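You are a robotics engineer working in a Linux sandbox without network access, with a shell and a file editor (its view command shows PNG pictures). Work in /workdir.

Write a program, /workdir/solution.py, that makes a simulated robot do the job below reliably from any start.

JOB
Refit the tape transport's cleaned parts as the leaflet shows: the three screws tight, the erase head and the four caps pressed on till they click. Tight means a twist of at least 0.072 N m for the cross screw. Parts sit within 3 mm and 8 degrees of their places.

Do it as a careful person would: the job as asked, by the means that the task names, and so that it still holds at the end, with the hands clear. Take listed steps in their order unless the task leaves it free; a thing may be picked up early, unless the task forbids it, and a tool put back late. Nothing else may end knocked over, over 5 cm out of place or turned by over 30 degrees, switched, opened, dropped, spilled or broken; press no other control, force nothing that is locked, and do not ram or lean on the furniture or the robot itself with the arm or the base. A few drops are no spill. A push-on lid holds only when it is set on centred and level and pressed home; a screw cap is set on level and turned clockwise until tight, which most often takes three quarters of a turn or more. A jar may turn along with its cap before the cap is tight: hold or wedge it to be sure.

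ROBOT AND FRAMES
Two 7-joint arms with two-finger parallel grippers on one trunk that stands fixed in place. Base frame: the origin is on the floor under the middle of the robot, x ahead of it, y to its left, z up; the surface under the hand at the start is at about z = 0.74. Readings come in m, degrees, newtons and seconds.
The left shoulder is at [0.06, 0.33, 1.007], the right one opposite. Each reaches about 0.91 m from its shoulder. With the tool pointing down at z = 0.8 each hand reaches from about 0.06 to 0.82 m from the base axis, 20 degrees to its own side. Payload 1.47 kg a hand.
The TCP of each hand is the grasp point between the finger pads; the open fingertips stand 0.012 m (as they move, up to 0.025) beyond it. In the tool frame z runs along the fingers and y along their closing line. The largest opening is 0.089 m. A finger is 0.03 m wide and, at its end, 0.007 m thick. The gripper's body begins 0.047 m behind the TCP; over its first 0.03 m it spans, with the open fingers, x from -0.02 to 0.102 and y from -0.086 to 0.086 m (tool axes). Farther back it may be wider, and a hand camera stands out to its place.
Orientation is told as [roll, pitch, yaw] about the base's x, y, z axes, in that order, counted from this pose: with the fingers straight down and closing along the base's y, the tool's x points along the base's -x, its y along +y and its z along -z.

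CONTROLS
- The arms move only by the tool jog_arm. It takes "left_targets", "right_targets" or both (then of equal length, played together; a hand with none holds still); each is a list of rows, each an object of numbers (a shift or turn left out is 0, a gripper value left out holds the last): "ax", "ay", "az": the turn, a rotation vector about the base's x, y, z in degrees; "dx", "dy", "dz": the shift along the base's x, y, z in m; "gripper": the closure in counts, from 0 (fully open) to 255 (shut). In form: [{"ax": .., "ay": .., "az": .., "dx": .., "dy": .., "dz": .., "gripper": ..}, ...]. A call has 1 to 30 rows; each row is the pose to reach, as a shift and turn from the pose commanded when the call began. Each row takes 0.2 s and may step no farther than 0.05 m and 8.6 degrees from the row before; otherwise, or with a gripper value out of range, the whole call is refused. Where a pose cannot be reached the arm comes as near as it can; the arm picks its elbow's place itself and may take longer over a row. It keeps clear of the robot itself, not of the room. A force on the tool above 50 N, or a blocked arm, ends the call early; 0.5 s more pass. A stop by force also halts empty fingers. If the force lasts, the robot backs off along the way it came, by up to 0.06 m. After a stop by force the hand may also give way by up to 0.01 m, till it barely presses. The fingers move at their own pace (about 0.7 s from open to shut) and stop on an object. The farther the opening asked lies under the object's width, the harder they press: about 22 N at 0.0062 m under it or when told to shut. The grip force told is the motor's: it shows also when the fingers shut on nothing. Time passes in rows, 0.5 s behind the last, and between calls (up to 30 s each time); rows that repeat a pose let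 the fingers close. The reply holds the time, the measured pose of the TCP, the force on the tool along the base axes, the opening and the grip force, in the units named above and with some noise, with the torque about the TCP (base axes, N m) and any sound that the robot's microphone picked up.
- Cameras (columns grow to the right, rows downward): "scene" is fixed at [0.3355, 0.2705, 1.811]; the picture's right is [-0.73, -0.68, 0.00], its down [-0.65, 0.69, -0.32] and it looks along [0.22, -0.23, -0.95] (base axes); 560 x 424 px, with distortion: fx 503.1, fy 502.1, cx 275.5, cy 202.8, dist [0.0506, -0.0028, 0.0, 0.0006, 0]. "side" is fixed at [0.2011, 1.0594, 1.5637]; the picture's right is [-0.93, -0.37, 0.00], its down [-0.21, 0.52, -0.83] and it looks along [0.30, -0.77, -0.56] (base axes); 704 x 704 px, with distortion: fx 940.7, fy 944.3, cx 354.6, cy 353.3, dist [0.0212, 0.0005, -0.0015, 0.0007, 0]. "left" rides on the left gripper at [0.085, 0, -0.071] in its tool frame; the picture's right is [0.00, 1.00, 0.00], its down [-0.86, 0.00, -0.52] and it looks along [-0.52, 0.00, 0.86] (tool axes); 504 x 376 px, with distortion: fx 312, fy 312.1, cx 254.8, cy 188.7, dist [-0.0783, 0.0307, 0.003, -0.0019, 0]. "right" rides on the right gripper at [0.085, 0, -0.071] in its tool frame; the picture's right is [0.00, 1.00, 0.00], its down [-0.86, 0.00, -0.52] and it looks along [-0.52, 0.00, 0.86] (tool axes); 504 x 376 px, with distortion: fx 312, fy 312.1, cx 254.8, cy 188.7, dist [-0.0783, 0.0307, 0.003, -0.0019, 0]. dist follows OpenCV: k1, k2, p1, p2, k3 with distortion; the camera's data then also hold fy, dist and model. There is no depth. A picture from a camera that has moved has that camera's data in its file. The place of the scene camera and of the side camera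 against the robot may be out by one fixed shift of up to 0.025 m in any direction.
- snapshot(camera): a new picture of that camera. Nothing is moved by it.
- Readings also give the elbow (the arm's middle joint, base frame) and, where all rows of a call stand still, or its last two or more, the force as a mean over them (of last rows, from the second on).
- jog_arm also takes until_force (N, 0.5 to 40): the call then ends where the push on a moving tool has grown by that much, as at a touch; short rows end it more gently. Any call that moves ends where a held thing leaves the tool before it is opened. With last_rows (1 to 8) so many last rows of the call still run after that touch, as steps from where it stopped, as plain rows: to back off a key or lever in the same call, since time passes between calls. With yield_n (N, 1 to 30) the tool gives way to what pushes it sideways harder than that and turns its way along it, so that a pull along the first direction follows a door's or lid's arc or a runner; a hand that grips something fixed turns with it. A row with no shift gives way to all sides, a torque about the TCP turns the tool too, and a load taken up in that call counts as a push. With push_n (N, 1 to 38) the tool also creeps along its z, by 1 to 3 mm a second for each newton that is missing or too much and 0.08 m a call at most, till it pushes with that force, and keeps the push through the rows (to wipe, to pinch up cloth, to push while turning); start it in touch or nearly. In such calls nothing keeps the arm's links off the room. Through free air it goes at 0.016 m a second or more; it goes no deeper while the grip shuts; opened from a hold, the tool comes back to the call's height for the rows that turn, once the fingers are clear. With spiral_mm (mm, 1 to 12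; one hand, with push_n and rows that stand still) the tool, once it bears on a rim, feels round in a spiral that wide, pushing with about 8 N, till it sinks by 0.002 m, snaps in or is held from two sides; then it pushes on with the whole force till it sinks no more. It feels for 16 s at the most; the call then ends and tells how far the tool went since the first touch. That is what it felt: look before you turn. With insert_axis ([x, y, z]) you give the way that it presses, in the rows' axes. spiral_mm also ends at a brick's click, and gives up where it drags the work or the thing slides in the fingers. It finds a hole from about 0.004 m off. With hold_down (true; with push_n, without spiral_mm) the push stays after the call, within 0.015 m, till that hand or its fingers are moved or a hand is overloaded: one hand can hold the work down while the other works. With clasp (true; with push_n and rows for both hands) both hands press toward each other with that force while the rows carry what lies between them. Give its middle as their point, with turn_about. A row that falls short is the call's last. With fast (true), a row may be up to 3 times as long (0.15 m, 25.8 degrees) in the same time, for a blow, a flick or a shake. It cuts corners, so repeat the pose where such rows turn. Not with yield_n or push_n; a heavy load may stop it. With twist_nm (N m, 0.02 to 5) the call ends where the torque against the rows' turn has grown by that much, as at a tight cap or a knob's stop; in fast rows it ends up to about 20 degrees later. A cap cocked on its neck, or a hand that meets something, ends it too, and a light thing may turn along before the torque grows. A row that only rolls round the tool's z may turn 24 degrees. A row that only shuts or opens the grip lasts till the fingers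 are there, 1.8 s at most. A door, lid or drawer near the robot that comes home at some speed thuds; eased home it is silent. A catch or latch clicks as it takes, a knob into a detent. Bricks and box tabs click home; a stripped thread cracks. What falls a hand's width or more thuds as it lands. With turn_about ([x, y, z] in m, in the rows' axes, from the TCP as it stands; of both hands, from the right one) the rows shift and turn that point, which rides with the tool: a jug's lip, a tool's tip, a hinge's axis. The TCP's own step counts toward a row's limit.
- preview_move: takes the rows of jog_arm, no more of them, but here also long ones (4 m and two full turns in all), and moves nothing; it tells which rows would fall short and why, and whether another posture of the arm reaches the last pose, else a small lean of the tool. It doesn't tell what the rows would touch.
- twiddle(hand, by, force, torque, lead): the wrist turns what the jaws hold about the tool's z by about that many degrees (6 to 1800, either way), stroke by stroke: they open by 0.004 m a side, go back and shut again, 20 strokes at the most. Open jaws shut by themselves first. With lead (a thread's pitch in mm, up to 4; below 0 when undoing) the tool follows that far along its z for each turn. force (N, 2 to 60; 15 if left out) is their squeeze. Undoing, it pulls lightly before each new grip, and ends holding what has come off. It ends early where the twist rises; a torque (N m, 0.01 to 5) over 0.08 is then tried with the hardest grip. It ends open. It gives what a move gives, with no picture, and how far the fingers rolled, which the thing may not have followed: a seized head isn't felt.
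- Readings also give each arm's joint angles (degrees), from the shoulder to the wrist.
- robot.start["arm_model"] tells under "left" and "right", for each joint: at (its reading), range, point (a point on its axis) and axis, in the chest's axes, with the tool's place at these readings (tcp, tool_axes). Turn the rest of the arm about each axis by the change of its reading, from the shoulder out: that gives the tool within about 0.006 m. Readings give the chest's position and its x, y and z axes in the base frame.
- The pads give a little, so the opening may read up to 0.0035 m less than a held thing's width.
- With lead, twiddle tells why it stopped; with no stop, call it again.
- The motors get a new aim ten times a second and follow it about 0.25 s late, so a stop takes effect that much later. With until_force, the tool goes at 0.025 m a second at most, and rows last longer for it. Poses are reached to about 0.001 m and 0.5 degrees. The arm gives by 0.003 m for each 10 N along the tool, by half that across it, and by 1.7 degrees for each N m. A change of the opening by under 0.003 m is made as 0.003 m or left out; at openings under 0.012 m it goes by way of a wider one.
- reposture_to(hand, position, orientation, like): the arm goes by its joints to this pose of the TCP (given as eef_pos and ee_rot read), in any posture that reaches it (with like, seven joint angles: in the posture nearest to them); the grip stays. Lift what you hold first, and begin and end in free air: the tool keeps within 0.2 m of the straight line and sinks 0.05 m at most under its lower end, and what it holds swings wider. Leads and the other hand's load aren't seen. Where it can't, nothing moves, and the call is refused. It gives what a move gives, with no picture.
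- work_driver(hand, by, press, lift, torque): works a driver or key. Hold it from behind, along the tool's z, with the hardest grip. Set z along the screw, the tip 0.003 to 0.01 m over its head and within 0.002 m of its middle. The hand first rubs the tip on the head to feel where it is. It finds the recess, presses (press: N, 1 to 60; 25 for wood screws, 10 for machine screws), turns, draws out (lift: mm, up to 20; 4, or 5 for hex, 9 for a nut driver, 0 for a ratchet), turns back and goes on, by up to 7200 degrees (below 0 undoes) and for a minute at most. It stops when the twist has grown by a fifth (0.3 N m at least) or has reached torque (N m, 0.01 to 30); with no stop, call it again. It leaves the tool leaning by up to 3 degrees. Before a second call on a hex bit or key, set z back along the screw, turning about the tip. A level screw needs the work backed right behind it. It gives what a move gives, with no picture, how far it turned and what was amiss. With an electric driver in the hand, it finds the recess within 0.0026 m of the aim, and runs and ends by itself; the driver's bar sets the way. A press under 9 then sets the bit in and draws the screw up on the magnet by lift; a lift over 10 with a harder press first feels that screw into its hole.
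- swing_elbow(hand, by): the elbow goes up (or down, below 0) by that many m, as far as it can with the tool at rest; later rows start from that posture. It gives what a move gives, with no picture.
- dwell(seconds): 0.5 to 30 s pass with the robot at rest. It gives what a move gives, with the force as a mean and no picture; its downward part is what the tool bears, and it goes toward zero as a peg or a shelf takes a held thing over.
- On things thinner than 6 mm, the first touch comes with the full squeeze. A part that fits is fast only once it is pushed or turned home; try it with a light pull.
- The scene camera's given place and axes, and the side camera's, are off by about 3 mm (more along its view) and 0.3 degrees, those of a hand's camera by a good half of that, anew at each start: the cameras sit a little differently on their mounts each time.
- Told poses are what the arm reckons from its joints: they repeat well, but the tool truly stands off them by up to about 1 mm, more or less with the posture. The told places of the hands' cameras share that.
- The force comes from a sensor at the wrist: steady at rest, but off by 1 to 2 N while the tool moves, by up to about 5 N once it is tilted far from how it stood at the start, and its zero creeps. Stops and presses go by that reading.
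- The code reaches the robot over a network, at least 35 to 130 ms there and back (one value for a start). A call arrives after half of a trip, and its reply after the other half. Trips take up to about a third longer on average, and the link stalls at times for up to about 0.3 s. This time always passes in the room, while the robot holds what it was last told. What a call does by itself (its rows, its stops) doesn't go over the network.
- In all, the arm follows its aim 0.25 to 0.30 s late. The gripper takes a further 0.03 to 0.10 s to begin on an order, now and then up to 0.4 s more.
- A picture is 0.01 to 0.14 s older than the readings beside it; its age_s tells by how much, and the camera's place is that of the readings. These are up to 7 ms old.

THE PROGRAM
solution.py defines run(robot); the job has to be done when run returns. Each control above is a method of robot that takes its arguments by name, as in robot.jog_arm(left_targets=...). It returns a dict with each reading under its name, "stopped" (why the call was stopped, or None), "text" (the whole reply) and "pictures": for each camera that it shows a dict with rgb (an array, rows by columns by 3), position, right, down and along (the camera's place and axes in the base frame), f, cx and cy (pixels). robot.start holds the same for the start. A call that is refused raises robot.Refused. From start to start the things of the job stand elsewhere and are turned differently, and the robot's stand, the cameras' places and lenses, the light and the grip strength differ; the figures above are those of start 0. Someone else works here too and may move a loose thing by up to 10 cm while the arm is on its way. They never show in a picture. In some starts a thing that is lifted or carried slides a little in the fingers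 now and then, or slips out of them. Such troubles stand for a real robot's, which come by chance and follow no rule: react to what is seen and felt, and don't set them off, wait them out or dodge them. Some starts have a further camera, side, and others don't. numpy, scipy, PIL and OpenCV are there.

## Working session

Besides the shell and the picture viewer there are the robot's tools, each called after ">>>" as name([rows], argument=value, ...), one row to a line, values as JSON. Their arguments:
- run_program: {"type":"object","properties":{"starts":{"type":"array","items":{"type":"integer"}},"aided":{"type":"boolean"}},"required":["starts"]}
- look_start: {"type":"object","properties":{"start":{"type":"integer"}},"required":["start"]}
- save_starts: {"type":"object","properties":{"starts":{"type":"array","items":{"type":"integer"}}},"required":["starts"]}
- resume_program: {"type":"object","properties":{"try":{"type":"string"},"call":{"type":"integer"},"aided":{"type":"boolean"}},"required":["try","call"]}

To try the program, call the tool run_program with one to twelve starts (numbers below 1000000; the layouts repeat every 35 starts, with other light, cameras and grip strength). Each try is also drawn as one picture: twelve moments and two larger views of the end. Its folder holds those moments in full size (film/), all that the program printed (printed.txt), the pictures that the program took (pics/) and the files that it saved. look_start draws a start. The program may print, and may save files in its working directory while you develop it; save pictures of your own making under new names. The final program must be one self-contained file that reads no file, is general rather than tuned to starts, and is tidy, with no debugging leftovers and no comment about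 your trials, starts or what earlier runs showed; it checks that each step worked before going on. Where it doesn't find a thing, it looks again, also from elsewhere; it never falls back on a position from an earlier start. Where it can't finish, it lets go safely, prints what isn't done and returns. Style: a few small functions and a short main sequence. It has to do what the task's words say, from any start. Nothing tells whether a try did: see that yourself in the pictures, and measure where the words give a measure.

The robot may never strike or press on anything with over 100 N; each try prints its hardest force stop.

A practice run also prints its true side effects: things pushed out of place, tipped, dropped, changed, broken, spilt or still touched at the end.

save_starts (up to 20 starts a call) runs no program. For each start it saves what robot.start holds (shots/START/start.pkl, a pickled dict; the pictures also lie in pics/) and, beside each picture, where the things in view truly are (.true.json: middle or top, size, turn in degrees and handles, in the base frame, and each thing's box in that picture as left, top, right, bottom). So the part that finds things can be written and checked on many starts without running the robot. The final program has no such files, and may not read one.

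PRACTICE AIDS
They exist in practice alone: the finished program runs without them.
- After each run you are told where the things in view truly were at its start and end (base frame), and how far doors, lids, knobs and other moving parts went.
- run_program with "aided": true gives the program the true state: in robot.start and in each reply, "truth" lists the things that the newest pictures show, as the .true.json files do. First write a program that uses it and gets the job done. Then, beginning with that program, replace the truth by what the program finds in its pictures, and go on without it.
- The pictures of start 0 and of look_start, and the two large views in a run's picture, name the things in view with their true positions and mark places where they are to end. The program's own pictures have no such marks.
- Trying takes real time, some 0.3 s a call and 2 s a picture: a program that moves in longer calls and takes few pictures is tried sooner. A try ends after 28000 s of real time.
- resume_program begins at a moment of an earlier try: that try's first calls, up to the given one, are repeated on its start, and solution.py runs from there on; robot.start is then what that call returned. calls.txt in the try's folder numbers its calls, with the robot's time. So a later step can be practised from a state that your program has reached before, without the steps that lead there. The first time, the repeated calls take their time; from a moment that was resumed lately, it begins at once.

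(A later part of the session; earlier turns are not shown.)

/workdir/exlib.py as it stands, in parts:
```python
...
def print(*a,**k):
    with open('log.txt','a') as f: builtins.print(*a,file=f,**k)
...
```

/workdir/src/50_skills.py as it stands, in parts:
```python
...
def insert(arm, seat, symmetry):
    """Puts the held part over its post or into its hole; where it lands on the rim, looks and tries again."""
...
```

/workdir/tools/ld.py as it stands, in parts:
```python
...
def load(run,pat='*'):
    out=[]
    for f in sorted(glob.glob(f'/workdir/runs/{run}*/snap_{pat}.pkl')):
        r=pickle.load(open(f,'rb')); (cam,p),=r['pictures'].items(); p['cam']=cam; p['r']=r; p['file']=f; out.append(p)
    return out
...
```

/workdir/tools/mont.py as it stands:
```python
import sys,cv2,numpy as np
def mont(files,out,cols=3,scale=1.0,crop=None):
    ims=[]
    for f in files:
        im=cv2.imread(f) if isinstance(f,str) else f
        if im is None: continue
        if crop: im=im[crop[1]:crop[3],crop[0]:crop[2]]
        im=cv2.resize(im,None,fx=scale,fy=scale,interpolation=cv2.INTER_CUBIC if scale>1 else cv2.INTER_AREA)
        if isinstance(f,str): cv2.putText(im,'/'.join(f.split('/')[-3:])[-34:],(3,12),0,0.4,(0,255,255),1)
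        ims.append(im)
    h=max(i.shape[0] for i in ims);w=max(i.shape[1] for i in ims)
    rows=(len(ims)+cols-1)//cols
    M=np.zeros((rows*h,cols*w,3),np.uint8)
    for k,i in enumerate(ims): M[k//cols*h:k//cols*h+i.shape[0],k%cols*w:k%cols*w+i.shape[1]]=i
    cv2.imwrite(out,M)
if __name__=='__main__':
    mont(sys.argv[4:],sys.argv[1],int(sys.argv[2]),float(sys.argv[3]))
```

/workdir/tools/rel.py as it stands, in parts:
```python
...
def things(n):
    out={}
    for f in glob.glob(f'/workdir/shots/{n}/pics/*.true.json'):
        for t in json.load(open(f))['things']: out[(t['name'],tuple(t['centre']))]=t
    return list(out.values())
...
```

```bash
cd /workdir && cat src/60_driver.py src/70_main.py; cat tools/dev.py tools/rel.py exlib.py
```

```text
# ---------------------------------------------------------------- the screwdriver

RAILS = at(-90.7, -380.3, 6.6) @ turn(Z, 90.25) @ turn(Y, 86.9)
DRIVING_REACH, TIGHT = 0.685, 0.12


def across_handle(station):
    """The driver in a hand that holds it from the side, so many mm from its tip."""
    return at(station, 0, 15) @ turn(Y, -90)


def end_meeting(sign):
    """A handover between a hand that holds the driver from the side and one behind it: tool poses and holds by arm."""
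    beside, behind = at(480, 30 * sign, 970) @ turn(X, -30 * sign) @ facing(90 * sign), at(0, 0, 178) @ DOWN @ turn(Z, 90 * sign)
    return {sign: (beside, across_handle(125)), -sign: (beside @ across_handle(125) @ inverse(behind), behind)}


def side_meeting():
    """A handover between two hands that face each other across the handle."""
    right = at(450, 0, 970) @ turn(X, 90) @ facing(0)
    return {-1: (right, across_handle(170)), 1: (right @ at(45, 0, 30) @ turn(X, 180), across_handle(125))}


def meetings_for(worker):
    """The handovers that take the driver from the right hand, which lifts it, into a hold from behind."""
    return [end_meeting(-1)] if worker.sign > 0 else [side_meeting(), end_meeting(1)]


def sight_driver(arm, view):
    """Corrects how the driver sits in the hand, by its blade."""
    guess = arm.pose @ arm.held.pose
    pose, agreement = best_fit(BLADE, around(guess, 4, [guess[:3, 2]]), [view],
                               leeway((1.5, 1, 1.5), (0.6, 0.6, 0.6), arm.pose), (5, 4, 3, 2, 1.5, 1, 1))
    if agreement.mean() < 0.2:
        raise Trouble("the screwdriver does not sit in the fingers as it was taken")
    return inverse(arm.pose) @ pose


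def hand_over(bench, meeting):
    giver = next(arm for arm in bench.arms if arm.held)
    taker, (station, hold), (target, new_hold) = giver.other, meeting[giver.sign], meeting[-giver.sign]
    giver.travel(station @ hold @ inverse(giver.held.pose))
    target = giver.pose @ sight_driver(giver, giver.look()) @ inverse(station @ hold) @ target
    taker.travel(target @ at(0, 0, -70), 0.05)
    try:
        if taker.touch(target, 5, 0.005):
            raise Trouble("the hand met the screwdriver too early")
        take(taker, Thing(SCREWDRIVER, new_hold), 0.0315, "screwdriver")
        giver.held = None
        giver.grip(0.05)
    finally:
        free = giver if taker.held else taker
        free.go(free.aim @ at(0, 0, -70))
        free.park()


def stow_driver(bench, passed):
    """Passes the driver back the way it came and lays it between its rails."""
    while passed:
        hand_over(bench, passed[-1])
        passed.pop()
    arm, home = bench.arms[1], bench.mat @ RAILS
    arm.travel(raised(home @ inverse(arm.held.pose), 60))
    arm.held.pose = sight_driver(arm, arm.look())
    lay_down(arm, home)


def over_screw(arm, head, tip, roll):
    """The tool's pose with the driver's tip on a screw's head, leaning no more than the arm's reach asks."""
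    outward = unit((head - arm.shoulder) * [1, 1, 0])
    for lean in range(9):
        tool = shift(head) @ turn(np.cross(outward, Z), lean) @ facing(arm.bearing(head)) @ turn(Z, roll) @ shift(-tip)
        if np.isfinite(arm.effort(raised(tool, 16), 1)):
            return tool
    raise Trouble("a screw is out of reach")


def roll(arm, degrees, step, **options):
    """Rolls the tool about its own axis; gives how far it got, and whether the twist stopped it."""
    before, axis, count = arm.pose, arm.aim[:3, 2], int(np.ceil(abs(degrees) / step))
    rows = [row_of(np.r_[0, 0, 0, axis * np.radians(degrees) * (i + 1) / count]) for i in range(count)]
    stopped = arm.call("jog_arm", **{f"{arm.side}_targets": rows}, **options)
    arm.aim = arm.pose if stopped or options else arm.aim @ turn(Z, degrees)
    return (swing(before[:3, 0], arm.pose[:3, 0], axis) + 20) % 360 - 20, bool(stopped)


def stroke(arm, head, tip, start, degrees, step, push):
    """Sets the driver into a screw, turns it clockwise and comes back; gives what roll() gives, and the tip's height."""
    tool = over_screw(arm, head, tip, start)
    arm.align(tool @ at(0, 0, -2.5), tip, 0.0008)
    arm.touch(tool @ at(0, 0, 9), 4)
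    turned, stopped = roll(arm, degrees, step, push_n=push, twist_nm=TIGHT)
    depth = (head - apply(arm.pose, tip))[2]
    arm.move([arm.aim @ at(0, 0, -8)])
    roll(arm, -turned, 24)
    return turned, stopped, depth


def tighten(arm, seat):
    """Drives a screw that stands in its hole till the twist shows that it is tight."""
    bench, start, total = arm.bench, -140, 0
    arm.travel(raised(over_screw(arm, apply(bench.home(seat), 0.0193 * Z), arm.held.pose[:3, 3], start), 16))
    view = arm.look()
    grip = sight_driver(arm, view)
    sight_chassis(bench, [view], [(DRIVER, arm.pose @ grip)])
    head, tip = apply(bench.chassis @ seat.pose, 0.0193 * Z), grip[:3, 3]
    for _ in range(14):
        turned, stopped, depth = stroke(arm, head - Z * min(total / 360, 4) * 0.0007, tip, start, *((270, 24, 7) if total < 1000 else (180, 6, 11)))
        total += turned
        if stopped and total > 900:
            return lift(arm, 12)
    raise Trouble(f"the {seat.name} does not get tight")


def tighten_screws(bench, worker):
    """Fetches the driver, tightens the three screws and puts it back."""
    loose, last = list(SCREW_SEATS), None
    for _ in range(3):
        passed, meetings, right = [], meetings_for(worker), bench.arms[1]
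        try:
            driver, hold = locate(bench, SCREWDRIVER), meetings[0][-1][1]
            pick(right, driver, driver.pose @ inverse(hold), Thing(SCREWDRIVER, hold), 0.0315)
            for meeting in meetings if loose else []:
                hand_over(bench, meeting)
                passed.append(meeting)
            while loose:
                tighten(worker, loose[0])
                loose.pop(0)
            return stow_driver(bench, passed)
        except Trouble as trouble:
            last = trouble
            if any(arm.held and arm.width > 0.02 for arm in bench.arms):
                stow_driver(bench, passed)
            recover(bench)
    raise Trouble(last)


# ---------------------------------------------------------------- moving the chassis

def choose_worker(bench):
    """The arm that is to drive the screws, and the shift of the chassis that brings them into its reach."""
    holes = apply(bench.chassis, [seat.pose[:3, 3] for seat in SCREW_SEATS])
    shifts = np.array([[x, y, 0] for x in range(-150, 1, 5) for y in range(-150, 151, 5)]) * MM
    outline = apply(bench.chassis, CHASSIS.edge_points[CHASSIS.edge_points[:, 2] < -0.002][::3])
    swept = outline + shifts[:, None, None] * np.linspace(0, 1, 12)[:, None, None]
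    fixed, loose = (((ground.widened(3).under(swept) > MAT_TOP + MM).any(1).mean(1)) for ground in (bench.bare, bench.bare.plus(bench.others())))
    length = np.linalg.norm(shifts, axis=1)
    spans = np.array([np.linalg.norm((holes + shifts[:, None] - arm.shoulder)[..., :2], axis=2).max(1) for arm in bench.arms])
    cost = (length > 0) * (1 + length / 0.03 + 300 * fixed + 40 * loose) + np.maximum(spans - DRIVING_REACH + 0.012, 0) ** 2 / 0.015 ** 2
    side, best = cheapest(cost + [[0], [0.3]], "screws")
    return bench.arms[side], shifts[best]


def drag(bench, way):
    """Slides the chassis over the mat by its drum."""
    for attempt in range(3):
        goal, spot = bench.chassis[:3, 3] + way, apply(bench.chassis, at(-20, 42, 2.5)[:3, 3])
        sight_chassis(bench, close_look(bench, spot))
        tools = nose_down(apply(bench.chassis, at(-20, 42, 2.5)[:3, 3]), 0.0575)
        cost = Room(bench).strain(tools, 0.07) + [arm.effort(at_least(shift(way) @ tools, 0.865), 1) for arm in bench.arms]
        side, best = cheapest(cost + abs(tools[:, :3, 0] @ unit(way)), "chassis")
        arm, tool = bench.arms[side], tools[best]
        arm.travel(raised(tool, 40), 0.07)
        arm.touch(tool, 5, 0.004)
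        take(arm, None, 0.0575, "drum")
        arm.touch(shift(way) @ tool, 38, 0.004)
        bench.chassis = shift((arm.pose - tool)[:3, 3] * [1, 1, 0]) @ bench.chassis
        arm.grip(0.07)
        lift(arm, 40)
        survey(bench)
        way = (goal - bench.chassis[:3, 3]) * [1, 1, 0]
        if np.linalg.norm(way) < 0.008:
            return
    raise Trouble("the chassis does not slide")


# ---------------------------------------------------------------- the job

def run(robot):
    bench, tight = None, False
    seats = [DRUM_SEAT, AUDIO_SEAT, *SCREW_SEATS]
    try:
        bench = set_up(robot)
        survey(bench)
        origin = bench.chassis[:3, 3]
        worker, way = choose_worker(bench)
        if way.any():
            drag(bench, way)
        for seat in seats:
            refit(bench, seat)
        tighten_screws(bench, worker)
        tight = True
        for seat in LATER_SEATS:
            refit(bench, seat)
        if np.linalg.norm(origin - bench.chassis[:3, 3]) > 0.03:
            drag(bench, (origin - bench.chassis[:3, 3]) * [1, 1, 0])
    except (Trouble, robot.Refused) as trouble:
        undone = [seat.name for seat in seats + LATER_SEATS if not bench or seat not in bench.fitted]
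        print(f"Stopped: {trouble}. Not done: {', '.join(undone + ['tightening the screws'] * (not tight))}.")
    for arm in bench.arms if bench else ():
        arm.park()
import sys,glob,os; sys.path.insert(0,'/workdir/tools')
from ld import load,bgr,ortho,grid
from mont import mont
def use(*names):
    g={}
    for n in names: exec(compile(open(f'/workdir/src/{n}.py').read(),n,'exec'),g)
    return g
import numpy as np,cv2
np.set_printoptions(suppress=True,linewidth=200,precision=4)
def overlay(g,view,items,scale=4,box=None,gamma=.7,pad=14,size=None):
    pts=[]
    for shape,pose in items:
        i=shape.edges_seen(g['apply'](g['inverse'](pose),view.eye)); P=g['apply'](pose,shape.edge_points[i]); P=P[view.shows(P)]; pts.append(view.project(P))
    allp=np.vstack(pts)
    if box is None:
        if len(allp)==0: box=(0,0,504,376)
        else: box=(max(0,int(allp[:,0].min())-pad),max(0,int(allp[:,1].min())-pad),int(allp[:,0].max())+pad,int(allp[:,1].max())+pad)
    im=(255*(view.image[box[1]:box[3],box[0]:box[2],::-1]/255)**gamma).astype(np.uint8)
    if size: scale=size/max(im.shape[:2])
    im=cv2.resize(im,None,fx=scale,fy=scale,interpolation=cv2.INTER_CUBIC)
    for k,uv in enumerate(pts):
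        for u,v in (uv-box[:2]+.5)*scale-.5: cv2.circle(im,(int(u*16),int(v*16)),12,[(255,0,255),(0,255,0),(255,255,0)][k%3],-1,cv2.LINE_AA,4)
    return im
def toolpose(g,r,side):
    a,b,c=r[side+'_ee_rot']; return g['shift'](r[side+'_eef_pos'])@g['turn'](g['Z'],c)@g['turn'](g['Y'],b)@g['turn'](g['X'],a)@g['turn'](g['Y'],180)
def env():
    g={}
    for n in sorted(glob.glob('/workdir/src/*.py')): exec(compile(open(n).read(),n,'exec'),g)
    from scipy.spatial.transform import Rotation as Ro
    g['pp']=lambda p:(p[:3,3]*1e3).round(1).tolist()+Ro.from_matrix(p[:3,:3]).as_euler('xyz',degrees=True).round(1).tolist()
    return g
def view(g,p,*screens):
    r=p['r']; return g['View'](p,r['tool']@r['mount'],[(g['fingers'](r['width']),r['tool']),*screens])
def side(g,p,point,w=.02,h=.016,res=.00005,gamma=.7):
    "picture projected on the upright plane through a point that faces the camera"
    v=view(g,p); q=dict(p,position=v.eye,right=v.pose[:3,0],down=v.pose[:3,1],along=v.pose[:3,2])
    u=g['unit'](np.cross(point-v.eye,[0,0,1])); return grid(ortho(q,point,u,(0,0,1),w,h,res,gamma),w,h,res,.001)
import json,glob,numpy as np
def things(n):
    out={}
    for f in glob.glob(f'/workdir/shots/{n}/pics/*.true.json'):
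        for t in json.load(open(f))['things']: out[(t['name'],tuple(t['centre']))]=t
    return list(out.values())
if __name__=='__main__':
    R={}
    for n in range(35):
        T=things(n); w=sorted([t['centre'] for t in T if 'washer' in t['name']],key=lambda c:c[1]); c=[t for t in T if 'chassis' in t['name']][0]
        a=np.radians(c['yaw']); Rm=np.array([[np.cos(a),-np.sin(a)],[np.sin(a),np.cos(a)]]); H=np.array([[-.038,.042],[-.002,.042],[.064,.058]])@Rm.T+c['centre'][:2]
        d=[np.linalg.norm(H-[.06,.33*s],axis=1).max() for s in(1,-1)]
        print(n,c['centre'][:2],c['yaw'],[(round(x[0]-c['centre'][0],3),round(x[1]-c['centre'][1],3),x[2]) for x in w],np.round(d,3))
        for t in T: R.setdefault(t['name'],[]).append(np.array(t['centre'])-c['centre'])
    for k,v in R.items(): v=np.array(v); print(k,len(v),v.min(0).round(3),v.max(0).round(3))


import pickle,time,builtins
np.set_printoptions(suppress=True,linewidth=200,precision=4)
def print(*a,**k):
    with open('log.txt','a') as f: builtins.print(*a,file=f,**k)
N=[0]
def snap(arm,tag='',*screens):
    r=arm.robot.snapshot(camera=arm.side); p=r['pictures'][arm.side]
    d={k:v for k,v in arm.reply.items() if k!='pictures'}; d['pictures']=r['pictures']; d['truth']=r.get('truth'); d['tool']=arm.pose; d['width']=float(arm.read('width')); d['side']=arm.side; d['mount']=arm.mount
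    pickle.dump(d,open(f'snap_{N[0]:03d}_{tag}.pkl','wb')); N[0]+=1
    return View(p,arm.pose@arm.mount,[(fingers(d['width']),arm.pose),*screens])
def facing(yaw,tilt=0):
    "tool orientation: camera on the side given by yaw (0 = +x); tilt>0 makes the camera look more steeply down"
    return turn(Z,yaw+180)@turn(Y,tilt)@DOWN
def lookpose(pt,yaw,dist,tilt=0):
    return shift(pt)@facing(yaw,tilt)@shift(-CAMERA[:3,3]-dist*CAMERA[:3,2])
def show(a,tag='',goal=None):
    d=difference(a.aim if goal is None else goal,a.pose)
    print(tag,a.side[0],a.reply['t'],'err',(d[:3]*1e3).round(1),'pos',(a.read('eef_pos')*1e3).round(1),'F',a.read('contact_force'),'T',a.read('wrist_torque'),'w',round(a.read('width')*1e3,1),a.read('finger_force'),heard(a))
def heard(a): return ' | '.join(l for l in a.reply['text'].split('\n') if not l.startswith(('left_','right_','t:','chest','left joints','right joints'))).replace('the force on the tool changed by as much as was asked; the commanded pose now lies on the row\'s line, as far along as the tool got','FORCE')[:600]
def pp(p): return (p[:3,3]*1e3).round(1).tolist()+Rotation.from_matrix(p[:3,:3]).as_euler('xyz',degrees=True).round(1).tolist()
def hop(a,goal,z=.9,opening=None):
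    "up, across, down"
    if not a.reaches(goal): print('NO REACH',pp(goal),a.joints(goal))
    s=a.aim.copy(); s[2,3]=max(s[2,3],z); e=goal.copy(); e[2,3]=max(e[2,3],z)
    def parts(p):
        t=Rotation.align_vectors([p[:3,2]],[-Z])[0]; x=t.inv().apply(p[:3,0]); d=p[:3,3]-a.shoulder; az=np.degrees(np.arctan2(d[1],d[0]))
        return np.r_[p[:3,3],np.degrees(t.as_rotvec()),az+(np.degrees(np.arctan2(x[1],x[0]))-az+180)%360-180]
    A,B=parts(s),parts(e); n=int(np.ceil(max(np.linalg.norm((B-A)[:3])/.045,(np.linalg.norm((B-A)[3:6])+abs(B[6]-A[6]))/8,1)))
    mid=[shift(v[:3])@turn(v[3:6],1)@facing(v[6]) for v in np.linspace(A,B,n+1)[1:]]
    r=a.jog(between(a.aim,s)+mid+between(e,goal,.03)+[goal]*2,opening)
    if r: show(a,'HOP STOP '+r)
    return r
MOUNT=dict(left=(-2.0,-2.04,-.86,.15,.08,.12),right=(-.47,.66,.48,.1,.01,.09))
def arms(robot):
    if 'arm_model' not in robot.start: robot.start['arm_model']={s:dict(point=[[.06,.33*k,0]]) for s,k in(('left',1),('right',-1))}
    out=Arm(robot,'left'),Arm(robot,'right')
    for a in out:
        v=MOUNT[a.side]; a.mount=CAMERA@moved(np.eye(4),np.r_[np.array(v[:3])*MM,np.radians(v[3:])])
    return out
def ready(robot):
    L,R=arms(robot)
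    for a in (L,R):
        a.go(shift([.45,.33*a.sign,1.03])@DOWN); a.reposture(shift([.58,.33*a.sign,1.0])@facing(0))
    return L,R
def park(a):
    hop(a,shift([.58,.36*a.sign,.98])@facing(0),.93); a.reposture(shift([.37,.38*a.sign,1.05])@facing(0))
def unpark(a): a.reposture(shift([.58,.36*a.sign,.98])@facing(0))
def up(p,mm): return shift([0,0,mm*MM])@p
def at(x,y,z,yaw=0): return shift(np.array([x,y,z])*MM)@turn(Z,yaw)
def go(a,goal,opening=None,step=.02,hold=2,**k): return a.jog(between(a.aim,goal,step)+[goal]*hold,opening,**k)
def touch(a,goal,force=3,step=.002,**k):
    r=a.jog(between(a.aim,goal,step)+[goal],until_force=force,**k); show(a,'  touch'); return r
def rest(a,tag='',s=.5):
    a.reply=a.robot.dwell(seconds=s); show(a,tag)
def grip(a,w): a.jog([a.aim]*3,w)
FLAT=[1,1,.3]
def locate(a,shape,guess,yaws,dist=.14,slack=((3,3,.3),(.5,.5,4)),tag='loc'):
    V=[]
    for y,t in yaws:
        hop(a,lookpose(apply(guess,shape.middle),y,dist,t),.86); V.append(snap(a,tag))
    p,q=fit(shape,guess,V,leeway(np.array(slack[0]),np.array(slack[1]))); print(tag,pp(p),round(q,2)); return p
def inhand(a,shape,rel,view):
    p,q=fit(shape,a.pose@rel,[view],leeway(np.array([1.5,.15,.6]),np.array([.3,1.5,.5]),a.pose),(3,2,1.5,1,1,.8))
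    new=inverse(a.pose)@p; d=difference(rel,new); print(' inhand',(d[:3]*1e3).round(2),np.degrees(d[3:]).round(1),round(q,2)); return new
def chassis(a,ch,views):
    p,q=fit(CHASSIS,ch,views,leeway(np.array([2,2,.2]),np.array([.05,.05,1])),(4,3,2,1.5,1,1,.8)); print(' chassis',pp(p),round(q,2)); return p
CH=at(616.9,-58.8,779.5,-69.35)
ON=[(DRUM,CH@at(-20,42,16)),(AUDIO,CH@at(48,58,6))]

def align(a,g,tol=.35):
    for i in range(6):
        a.jog([up(g,3),g,g]); e=difference(g,a.pose)[:2]*1e3
        if np.linalg.norm(e)<tol: break
    print('  align',i,e.round(1))
```

```bash
cd /workdir && python3 - <<'E'
import sys,pickle,json
sys.path.insert(0,'tools')
from rel import things
for t in things(7): print(t)
s=pickle.load(open('shots/7/start.pkl','rb'))
for k,v in s.items():
    if k not in('pictures','arm_model'): print(k,repr(v)[:200])
print({k:(v if k!='rgb' else v.shape) for k,v in s['pictures']['left'].items()})
print(s['arm_model']['left'])
E
cat fit/det.py; cat fit/mat.py; cat fit/det2.sh; ls runs | tail -30
```

```text
{'name': 'tape transport chassis', 'centre': [0.663, -0.16, 0.781], 'size': [0.24, 0.17, 0.066], 'yaw': -90.0, 'tilt': 0, 'foot_top_z': [0.748, 0.813], 'box': [-6, 196, 189, 306]}
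{'name': 'thrust washer', 'centre': [0.613, 0.03, 0.756], 'size': [0.022, 0.022, 0.002], 'yaw': -90.0, 'tilt': 0, 'foot_top_z': [0.755, 0.757], 'box': [225, 209, 242, 224]}
{'name': 'supply reel table', 'centre': [0.703, 0.03, 0.759], 'size': [0.054, 0.054, 0.022], 'yaw': -90.0, 'tilt': 0, 'foot_top_z': [0.748, 0.77], 'box': [217, 249, 254, 280]}
{'name': 'thrust washer', 'centre': [0.613, 0.09, 0.756], 'size': [0.022, 0.022, 0.002], 'yaw': -90.0, 'tilt': 0, 'foot_top_z': [0.755, 0.757], 'box': [271, 210, 288, 224]}
{'name': 'take-up reel table', 'centre': [0.684, 0.098, 0.759], 'size': [0.054, 0.054, 0.022], 'yaw': 87.0, 'tilt': 0, 'foot_top_z': [0.748, 0.77], 'box': [264, 239, 302, 272]}
{'name': 'idler wheel', 'centre': [0.703, 0.287, 0.746], 'size': [0.032, 0.032, 0.012], 'yaw': 171.0, 'tilt': 0, 'foot_top_z': [0.74, 0.752], 'box': [409, 251, 418, 264]}
{'name': 'pinch roller', 'centre': [0.57, -0.009, 0.758], 'size': [0.021, 0.021, 0.02], 'yaw': 64.0, 'tilt': 0, 'foot_top_z': [0.748, 0.768], 'box': [191, 178, 209, 201]}
{'name': 'guide roller', 'centre': [0.5, -0.142, 0.759], 'size': [0.016, 0.016, 0.022], 'yaw': -14.0, 'tilt': 0, 'foot_top_z': [0.748, 0.77], 'box': [67, 127, 90, 147]}
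{'name': 'guide roller', 'centre': [0.471, 0.052, 0.747], 'size': [0.016, 0.016, 0.022], 'yaw': -103.0, 'tilt': 90, 'foot_top_z': [0.737, 0.758], 'box': [240, 95, 259, 119]}
{'name': 'guide roller', 'centre': [0.485, -0.019, 0.759], 'size': [0.016, 0.016, 0.022], 'yaw': 33.0, 'tilt': 0, 'foot_top_z': [0.748, 0.77], 'box': [175, 113, 194, 134]}
{'name': 'head drum', 'centre': [0.585, 0.259, 0.754], 'size': [0.058, 0.058, 0.012], 'yaw': 136.0, 'tilt': 0, 'foot_top_z': [0.748, 0.76], 'box': [387, 176, 436, 219]}
{'name': 'audio head', 'centre': [0.673, -0.34, 0.764], 'size': [0.046, 0.016, 0.032], 'yaw': 33.0, 'tilt': 0, 'foot_top_z': [0.748, 0.78], 'box': [-6, 247, 2, 261]}
{'name': 'retaining cap', 'centre': [0.59, -0.534, 0.753], 'size': [0.014, 0.014, 0.011], 'yaw': -14.0, 'tilt': 0, 'foot_top_z': [0.748, 0.759]}
{'name': 'retaining cap', 'centre': [0.707, -0.397, 0.753], 'size': [0.014, 0.014, 0.011], 'yaw': -159.0, 'tilt': 0, 'foot_top_z': [0.748, 0.759]}
{'name': 'retaining cap', 'centre': [0.575, -0.319, 0.753], 'size': [0.014, 0.014, 0.011], 'yaw': -9.0, 'tilt': 0, 'foot_top_z': [0.748, 0.759]}
{'name': 'retaining cap', 'centre': [0.697, -0.603, 0.747], 'size': [0.014, 0.014, 0.011], 'yaw': -1.0, 'tilt': 90, 'foot_top_z': [0.737, 0.757]}
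stopped None
text 't: 0.0\nleft_eef_pos: [0.4589, 0.0588, 1.0147]\nleft_ee_rot: [0.0, 0.0, 0.0]\nleft_contact_force: [0.0, 0.0, 0.0]\nleft_wrist_torque: [0.0, 0.0, 0.0]\nleft_width: 0.0888\nleft_finger_force: 0.1\nleft
t 0.0
left_eef_pos [0.4589, 0.0588, 1.0147]
left_ee_rot [0.0, 0.0, 0.0]
left_contact_force [0.0, 0.0, 0.0]
left_wrist_torque [0.0, 0.0, 0.0]
left_width 0.0888
left_finger_force 0.1
left_joint angles [29.2, 0.9, 5.0, 108.0, -0.1, 71.1, -145.7]
left_elbow [0.1071, 0.2981, 1.299]
right_eef_pos [0.4258, -0.4239, 1.0692]
right_ee_rot [0.0, -0.1, 0.1]
right_contact_force [0.0, 0.0, 0.0]
right_wrist_torque [0.0, 0.0, 0.0]
right_width 0.0888
right_finger_force 0.0
right_joint angles [-70.3, -29.6, 43.2, 119.1, 19.9, 83.7, 146.6]
right_elbow [0.056, -0.213, 1.2811]
chest position [0.0001, 0.0002, 1.007]
chest axes [[1.0, 0.0004, 0.0], [-0.0004, 1.0, 0.0], [0.0, 0.0, 1.0]]
{'position': array([0.3734, 0.0597, 1.0851]), 'right': array([5.e-04, 1.e+00, 1.e-03]), 'down': array([ 0.8558, -0.0011,  0.5175]), 'along': array([ 5.175e-01,  6.000e-04, -8.558e-01]), 'f': 312.0, 'cx': 254.8, 'cy': 188.7, 'fy': 312.1, 'dist': array([-0.0783,  0.0307,  0.003 , -0.0019,  0.    ]), 'model': 'radial', 'age_s': 0.028, 'rgb': (376, 504, 3)}
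{'at': [29.22, 0.94, 5.04, 107.98, -0.08, 71.06, -145.7], 'range': [[-175.0, 175.0], [-116.0, 118.0], [-175.0, 175.0], [-3.0, 181.0], [-175.0, 175.0], [-95.0, 178.0], [-175.0, 175.0]], 'point': [[0.06, 0.33, 0.0], [0.06, 0.33, 0.0], [0.0642, 0.3277, 0.293], [0.1076, 0.2981, 0.2921], [0.3961, 0.1015, 0.2544], [0.3961, 0.1015, 0.2544], [0.4589, 0.0586, 0.1574]], 'axis': [[0.0, 0.0, -1.0], [0.4882, 0.8727, 0.0], [-0.0143, 0.008, -0.9999], [0.563, 0.8264, -0.0014], [-0.7815, 0.533, 0.3242], [0.5634, 0.8262, 0.0], [-0.0003, 0.0003, 1.0]], 'slides': [False, False, False, False, False, False, False], 'tcp': [0.4589, 0.0586, 0.0076], 'tool_axes': [[-1.0, -0.0001, -0.0003], [-0.0001, 1.0, -0.0003], [0.0003, -0.0003, -1.0]]}
import sys,time; sys.path.insert(0,'/workdir/fit')
from mat import *
from rel import things
run=sys.argv[1]; I=[]
for n in map(int,sys.argv[2].split(',')):
    V,m=survey(n,run); V=V[:12]; t0=time.time(); b=Bench(fit_mat(shift(m),V)); take_stock(b,V); T=things(n%35)
    c=[t for t in T if 'chassis' in t['name']][0]; print(f'== {n} {time.time()-t0:.0f}s chassis',pp(b.chassis),c['centre'],c['yaw'],'missing',[k.name for k in LOOSE_KINDS for _ in range(b.missing(k))])
    print('   merit/skin',{k.name[:6]:round(float(min([t.merit for t in b.loose if t.kind is k] or [0])/k.shape.skin_sizes.sum()),2) for k in LOOSE_KINDS}.values())
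    for t in b.loose:
        same=[x for x in T if t.kind.name in x['name']]; s=''; tilt=angle(t.pose[:3,2],Z); bad=not same or len(sys.argv)>3
        if same:
            x=min(same,key=lambda x:np.linalg.norm(x['centre']-t.middle)); e=(t.middle-x['centre'])*1e3; s=f"err {e.round(1)} true tilt {x['tilt']} yaw {x['yaw']}"; bad|=abs(e).max()>2 or min(abs(tilt-x['tilt']),abs(180-tilt-x['tilt']) if len(t.kind.turns)>24 else 99)>3
            if t.kind.fold<3: dy=(np.degrees(np.arctan2(t.pose[1,0],t.pose[0,0]))-x['yaw']+90/t.kind.fold*2)%(360/t.kind.fold)-180/t.kind.fold; s+=f' dyaw {dy:.0f}'; bad|=abs(dy)>4
        if t.kind in(CROSS_SCREW,) and len(sys.argv)<4: print(f'    {t.kind.name[:5]}',(t.middle*1e3).round(0).astype(int),f'{tilt:.0f} m{t.merit:.0f}',np.round(t.note,2))
        elif bad and t.kind is not ERASE_HEAD and (t.kind is not SCREWDRIVER or abs(apply(inverse(b.mat),t.middle)[:2]-[-.0915,-.278]).max()>.003): print(f'  {t.kind.name:14s}',(t.middle*1e3).round(0),f'tilt {tilt:.0f} merit {t.merit:.0f}',np.round(t.note,2),s)
        if t.kind in(CROSS_SCREW,ERASE_HEAD):
            v=min(V,key=lambda v:np.linalg.norm(v.eye-t.middle)+(not v.shows(t.middle[None],12)[0])); u=v.project(t.middle).astype(int); I.append(overlay(g,v,[(t.shape,t.pose)],box=(max(u[0]-22,0),max(u[1]-22,0),u[0]+22,u[1]+22),scale=4))
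mont(I,'/workdir/v/'+os.environ.get('O','a')+'.png',8)
import sys,pickle; sys.path.insert(0,'/workdir/tools')
from dev import *
g=env(); globals().update({k:v for k,v in g.items() if k[0]!='_' and k not in('np','cv2','pickle','side')})
def survey(n,run='025'):
    P=[p for p in load(f'{run}_start{n}','*sv') if f'_start{n}/' in p['file']]
    return [view(g,p,(palm(.0888),p['r']['tool'])) for p in P],pickle.load(open(os.path.dirname(P[0]['file'])+'/mat.pkl','rb'))
if __name__=='__main__':
  for n in (1,3,8,16):
    V,m=survey(n); p,q=fit(MAT,shift(m),V,leeway(np.array([8,8,.1]),np.array([.01,.01,.5])),(8,5,3,2,1.5,1)); print(n,pp(p),q)
    for i,sol in enumerate(HOLDERS.solids):
        s=Shape([sol],1); a,q=fit(s,p,V,leeway(np.array([4,4,.1]),.01),(5,3,2,1.5,1,1)); print('   ',i,(difference(p,a)[:2]*1e3).round(1),round(q,2),end='')
    print()
  mont([overlay(g,v,[(MAT,p),(HOLDERS,p)],1.4,(0,0,504,376)) for v in (V[1],V[5],V[7],V[11])],'/workdir/v/a.png',2)
export OMP_NUM_THREADS=1; (O=a python fit/det.py ${3:-025} $1 > /tmp/d1.txt 2>&1 & O=b python fit/det.py ${3:-025} $2 > /tmp/d2.txt 2>&1; wait); cat /tmp/d1.txt /tmp/d2.txt; python tools/mont.py v/c.png 1 1 v/a.png v/b.png
007_start0
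008_start0
009_start0
010_start0
011_start0
012_start0
013_start0
014_start0
015_start0
016_start0
017_start0
018_start0
019_start0
020_start0
021_start0
022_start0
023_start0
024_start0
025_start1
025_start12
025_start16
025_start2
025_start20
025_start3
025_start4
025_start5
025_start6
025_start7
025_start8
025_start9
```

```bash
cd /workdir && cat ex12.py exturn.py exwork.py exdrv.py | head -220; tail -30 runs/023_start0/log.txt | cut -c1-330
```

```text
def find_mat(views):
    grid=np.stack(np.meshgrid(np.arange(.25,1,.004),np.arange(-.8,.7,.004),[.748],indexing='ij'),-1)[:,:,0]
    votes=np.zeros(grid.shape[:2],np.float32)
    for v in views:
        px=v.project(grid); c=sample(v.image,px); ok=v.shows(grid.reshape(-1,3)).reshape(votes.shape)&(px[...,1]<270)
        votes+=ok*np.where(c[...,0]<.97*c[...,1],1,-1)
    s=cv2.blur(votes,(212,69),borderType=cv2.BORDER_CONSTANT); return grid.reshape(-1,3)[s.argmax()]
def run(robot):
    L,R=Arm(robot,'left'),Arm(robot,'right'); V=[]
    for a in (L,R):
        a.go(shift([.45,.33*a.sign,1.03])@DOWN); a.reposture(shift([.58,.33*a.sign,1.03])@facing(0)); go(a,a.aim)
        v=snap(a,'cal'); v2=View(robot.snapshot(camera=a.side)['pictures'][a.side],np.eye(4)) if 0 else v
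        v.pose=np.eye(4); v.eye=np.zeros(3); v.screens=[]
        p,q=fit(fingers(float(a.read('width'))),inverse(CAMERA),[v],leeway(2,.2),(6,4,3,2,1.5,1,1)); a.mount=inverse(p); print('mount',(difference(CAMERA,a.mount)*[1e3,1e3,1e3,57.3,57.3,57.3]).round(2),q)
        v.pose=a.pose@a.mount; v.eye=v.pose[:3,3]; v.screens=[(fingers(float(a.read('width'))),a.pose)]; V.append(v)
        go(a,shift([.55,.45*a.sign,1.03])@facing(0),step=.045,hold=0)
    m=find_mat(V); print('mat',m); pickle.dump(m,open('mat.pkl','wb'))
    for a in (L,R):
        for x,z,t,ys in((-.04,.93,0,(.40,.24,.08)),(.075,.91,31,(.08,.24,.40))):
            for y in ys:
                g=shift([m[0]+x,m[1]+y*a.sign,z])@facing(0,t); go(a,g,step=.045); snap(a,'sv'); print(a.reply['t'],a.reaches(g),a.read('joint angles'))
        go(a,shift([.55,.45*a.sign,1.03])@facing(0),step=.045,hold=0)
def orbit(a,p,deg,step=8,opening=None,**k):
    n=int(np.ceil(abs(deg)/step)); rows=[dict(az=deg*(i+1)/n) for i in range(n)]; rows.append(rows[-1])
    if opening is not None:
        for r in rows: r['gripper']=int(round(255*(1-opening/FULL)))
    goal=shift(p)@turn(Z,deg)@shift(-p)@a.aim
    a.reply=a.robot.jog_arm(**{a.side+'_targets':rows},turn_about=(p-a.aim[:3,3]).tolist(),**k)
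    a.aim=a.pose if a.reply['stopped'] else goal
def twist(a,p): return a.read('wrist_torque')[2]+np.cross(a.pose[:3,3]-p,a.read('contact_force'))[2]
def work(a,**k):
    t=a.reply['t']
    try:
        a.reply=a.robot.work_driver(hand=a.side,**k); print({k:v for k,v in a.reply.items() if not k.startswith(('left_','right_','text','chest'))})
    except a.robot.Refused as e:
        print('REFUSED',e); a.reply=a.robot.dwell(seconds=.5)
    a.aim=a.pose; show(a,'work %.0fs'%(a.reply['t']-t)); print(' rot',a.read('ee_rot'),a.read('joint angles')); snap(a,'done')
def dfit(a,rel,tag='drv',*screens):
    v=snap(a,tag,*screens); p,q=fit(DRIVER,a.pose@rel,[v],leeway(np.array([2,.3,2]),np.array([1,2,1]),a.pose),(6,4,3,2,1.5,1,1))
    new=inverse(a.pose)@p; print(' driver in',a.side,'tip',(new[:3,3]*1e3).round(1),'rear',(apply(new,Z*.204)*1e3).round(1),round(q,2)); return new
def fetch(L,R):
    d=at(532.2,-440,754.4,89.75)@turn(Y,86.84)
    g=shift(apply(d,Z*.128))@facing(-90,0); g[2,3]=.7535+fingertip(.026)
    hop(R,up(g,40),.87,.05); go(R,g); grip(R,0); rest(R,'grip'); rel=inverse(R.pose)@d; go(R,up(g,60)); rest(R,'lifted'); rel=dfit(R,rel)
    h=at(500,-30,970)@turn(X,30)@facing(-90); hop(R,h,.95); rest(R,'offer'); rel=dfit(R,rel); d=R.pose@rel
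    z=-d[:3,2]; x=unit(X-z*(X@z)); t=shift(apply(d,Z*.178)); t[:3,:3]=np.c_[x,np.cross(z,x),z]
    unpark(L); pre=t@shift([0,0,-.07]); print(L.reaches(np.array(between(L.aim,pre)+[t])).all(),L.joints(t)); go(L,pre,.05,.045); show(L,'pre'); snap(L,'pre')
    touch(L,t,4,.005); snap(L,'at'); grip(L,0); rest(L,'both'); R.reply=L.reply; show(R,'both'); lrel=inverse(L.pose)@d
    grip(R,.05); go(R,R.aim@shift([0,0,-.06])); rest(L,'mine'); lrel=dfit(L,lrel); park(R); return lrel
  touch l 353.1 err [0. 0. 0.] pos [635.1  -4.8 991.7] F [ 0.2 -0.1  0.5] T [ 0.   -0.01  0.  ] w 29.7 21.8 stopped in row 10 (left hand): FORCE
     tip [-37.53  41.86  33.81] [ 33.9  39.7  -6.6  57.6   4.4  80.  137.8]
roll -95 l 356.6 err [0. 0. 0.] pos [635.2  -5.  989.1] F [-1.2  1.7  9. ] T [0.23 0.23 0.01] w 29.7 22.8 
     tip [-36.07  43.88  31.34] [25.2 39.4  8.9 58.7 -6.1 79.  42.8]
roll 95 l 359.2 err [-0.3  0.4  1.2] pos [635.1  -4.5 990.3] F [0.  1.3 1.5] T [0.22 0.03 0.  ] w 29.7 21.6 
     tip [-38.12  42.92  32.44] [ 34.6  39.5  -7.7  58.1   4.8  79.5 137.7]
LEAN 3 0.6210588644155762
     tip [-36.97  41.67  38.03] [ 34.2  39.9  -7.4  56.6   5.1  80.8 137.4]
  touch l 363.1 err [0. 0. 0.] pos [635.7  -3.8 990.1] F [0.7 0.7 0.7] T [ 0.13 -0.11  0.  ] w 29.7 21.9 stopped in row 11 (left hand): FORCE
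     tip [-38.24  43.4   32.24] [ 34.4  39.6  -7.6  58.1   4.9  79.5 137.5]
roll -95 l 366.6 err [0. 0. 0.] pos [635.   -5.1 988.9] F [-1.   0.6  9.1] T [0.04 0.14 0.01] w 29.7 22.3 
     tip [-36.54  42.44  31.07] [25.7 39.9  8.2 57.8 -5.5 79.7 42.2]
roll 95 l 369.4 err [0.7 0.3 0.6] pos [636.1  -4.3 989.6] F [ 2.2 -0.4 -0.2] T [-0.07 -0.32  0.  ] w 29.7 21.9 
     tip [-38.28  43.    31.69] [ 34.8  40.1  -8.4  57.3   5.5  80.1 137.3]
LEAN 3 0.6210588644155762
     tip [-39.5   40.92  37.94] [ 34.6  40.6  -8.3  55.3   5.6  82.  137.6]
  touch l 373.5 err [0. 0. 0.] pos [634.9  -4.2 989.4] F [ 0.9 -0.2 -0.8] T [-0.08 -0.15 -0.01] w 29.7 22.1 stopped in row 11 (left hand): FORCE
     tip [-38.51  42.56  31.52] [ 35.   39.6  -8.5  58.3   5.3  79.5 137.7]
roll -95 l 377.1 err [0. 0. 0.] pos [635.   -4.9 989. ] F [-0.8  0.3  9.2] T [-0.01  0.13 -0.01] w 29.7 22.0 
     tip [-36.89  43.53  31.2 ] [26.1 39.6  7.4 58.3 -5.1 79.3 42.3]
roll 95 l 379.7 err [0.7 1.2 0.1] pos [635.6  -3.7 989.1] F [ 1.6  0.  -0.2] T [ 0.01 -0.22  0.  ] w 29.7 21.9 
     tip [-39.07  42.8   31.19] [ 35.2  40.   -9.1  57.5   5.9  80.1 137.6]
LEAN 3 0.6210588644155762
     tip [-39.57  40.76  37.45] [ 34.9  40.5  -9.   55.6   6.1  81.8 137.5]
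  touch l 383.8 err [0. 0. 0.] pos [635.2  -3.8 989. ] F [0.2 0.1 1.4] T [-0.02  0.    0.  ] w 29.7 22.1 stopped in row 12 (left hand): FORCE
     tip [-38.79  42.68  31.11] [ 35.3  39.7  -9.1  58.1   5.9  79.7 137.5]
roll -96 l 387.2 err [0. 0. 0.] pos [635.6  -4.8 989.1] F [-0.5  0.   8.3] T [-0.07  0.04  0.  ] w 29.7 22.1 
     tip [-36.89  43.51  31.27] [26.4 39.9  6.8 57.7 -4.6 79.7 42. ]
roll 95 l 389.8 err [-0.1  0.9  1.1] pos [635.4  -3.9 990.2] F [1.  0.4 0.2] T [ 0.   -0.09  0.  ] w 29.7 22.3 
     tip [-38.93  42.21  32.28] [ 35.4  40.3  -9.6  56.9   6.3  80.5 137.3]
```

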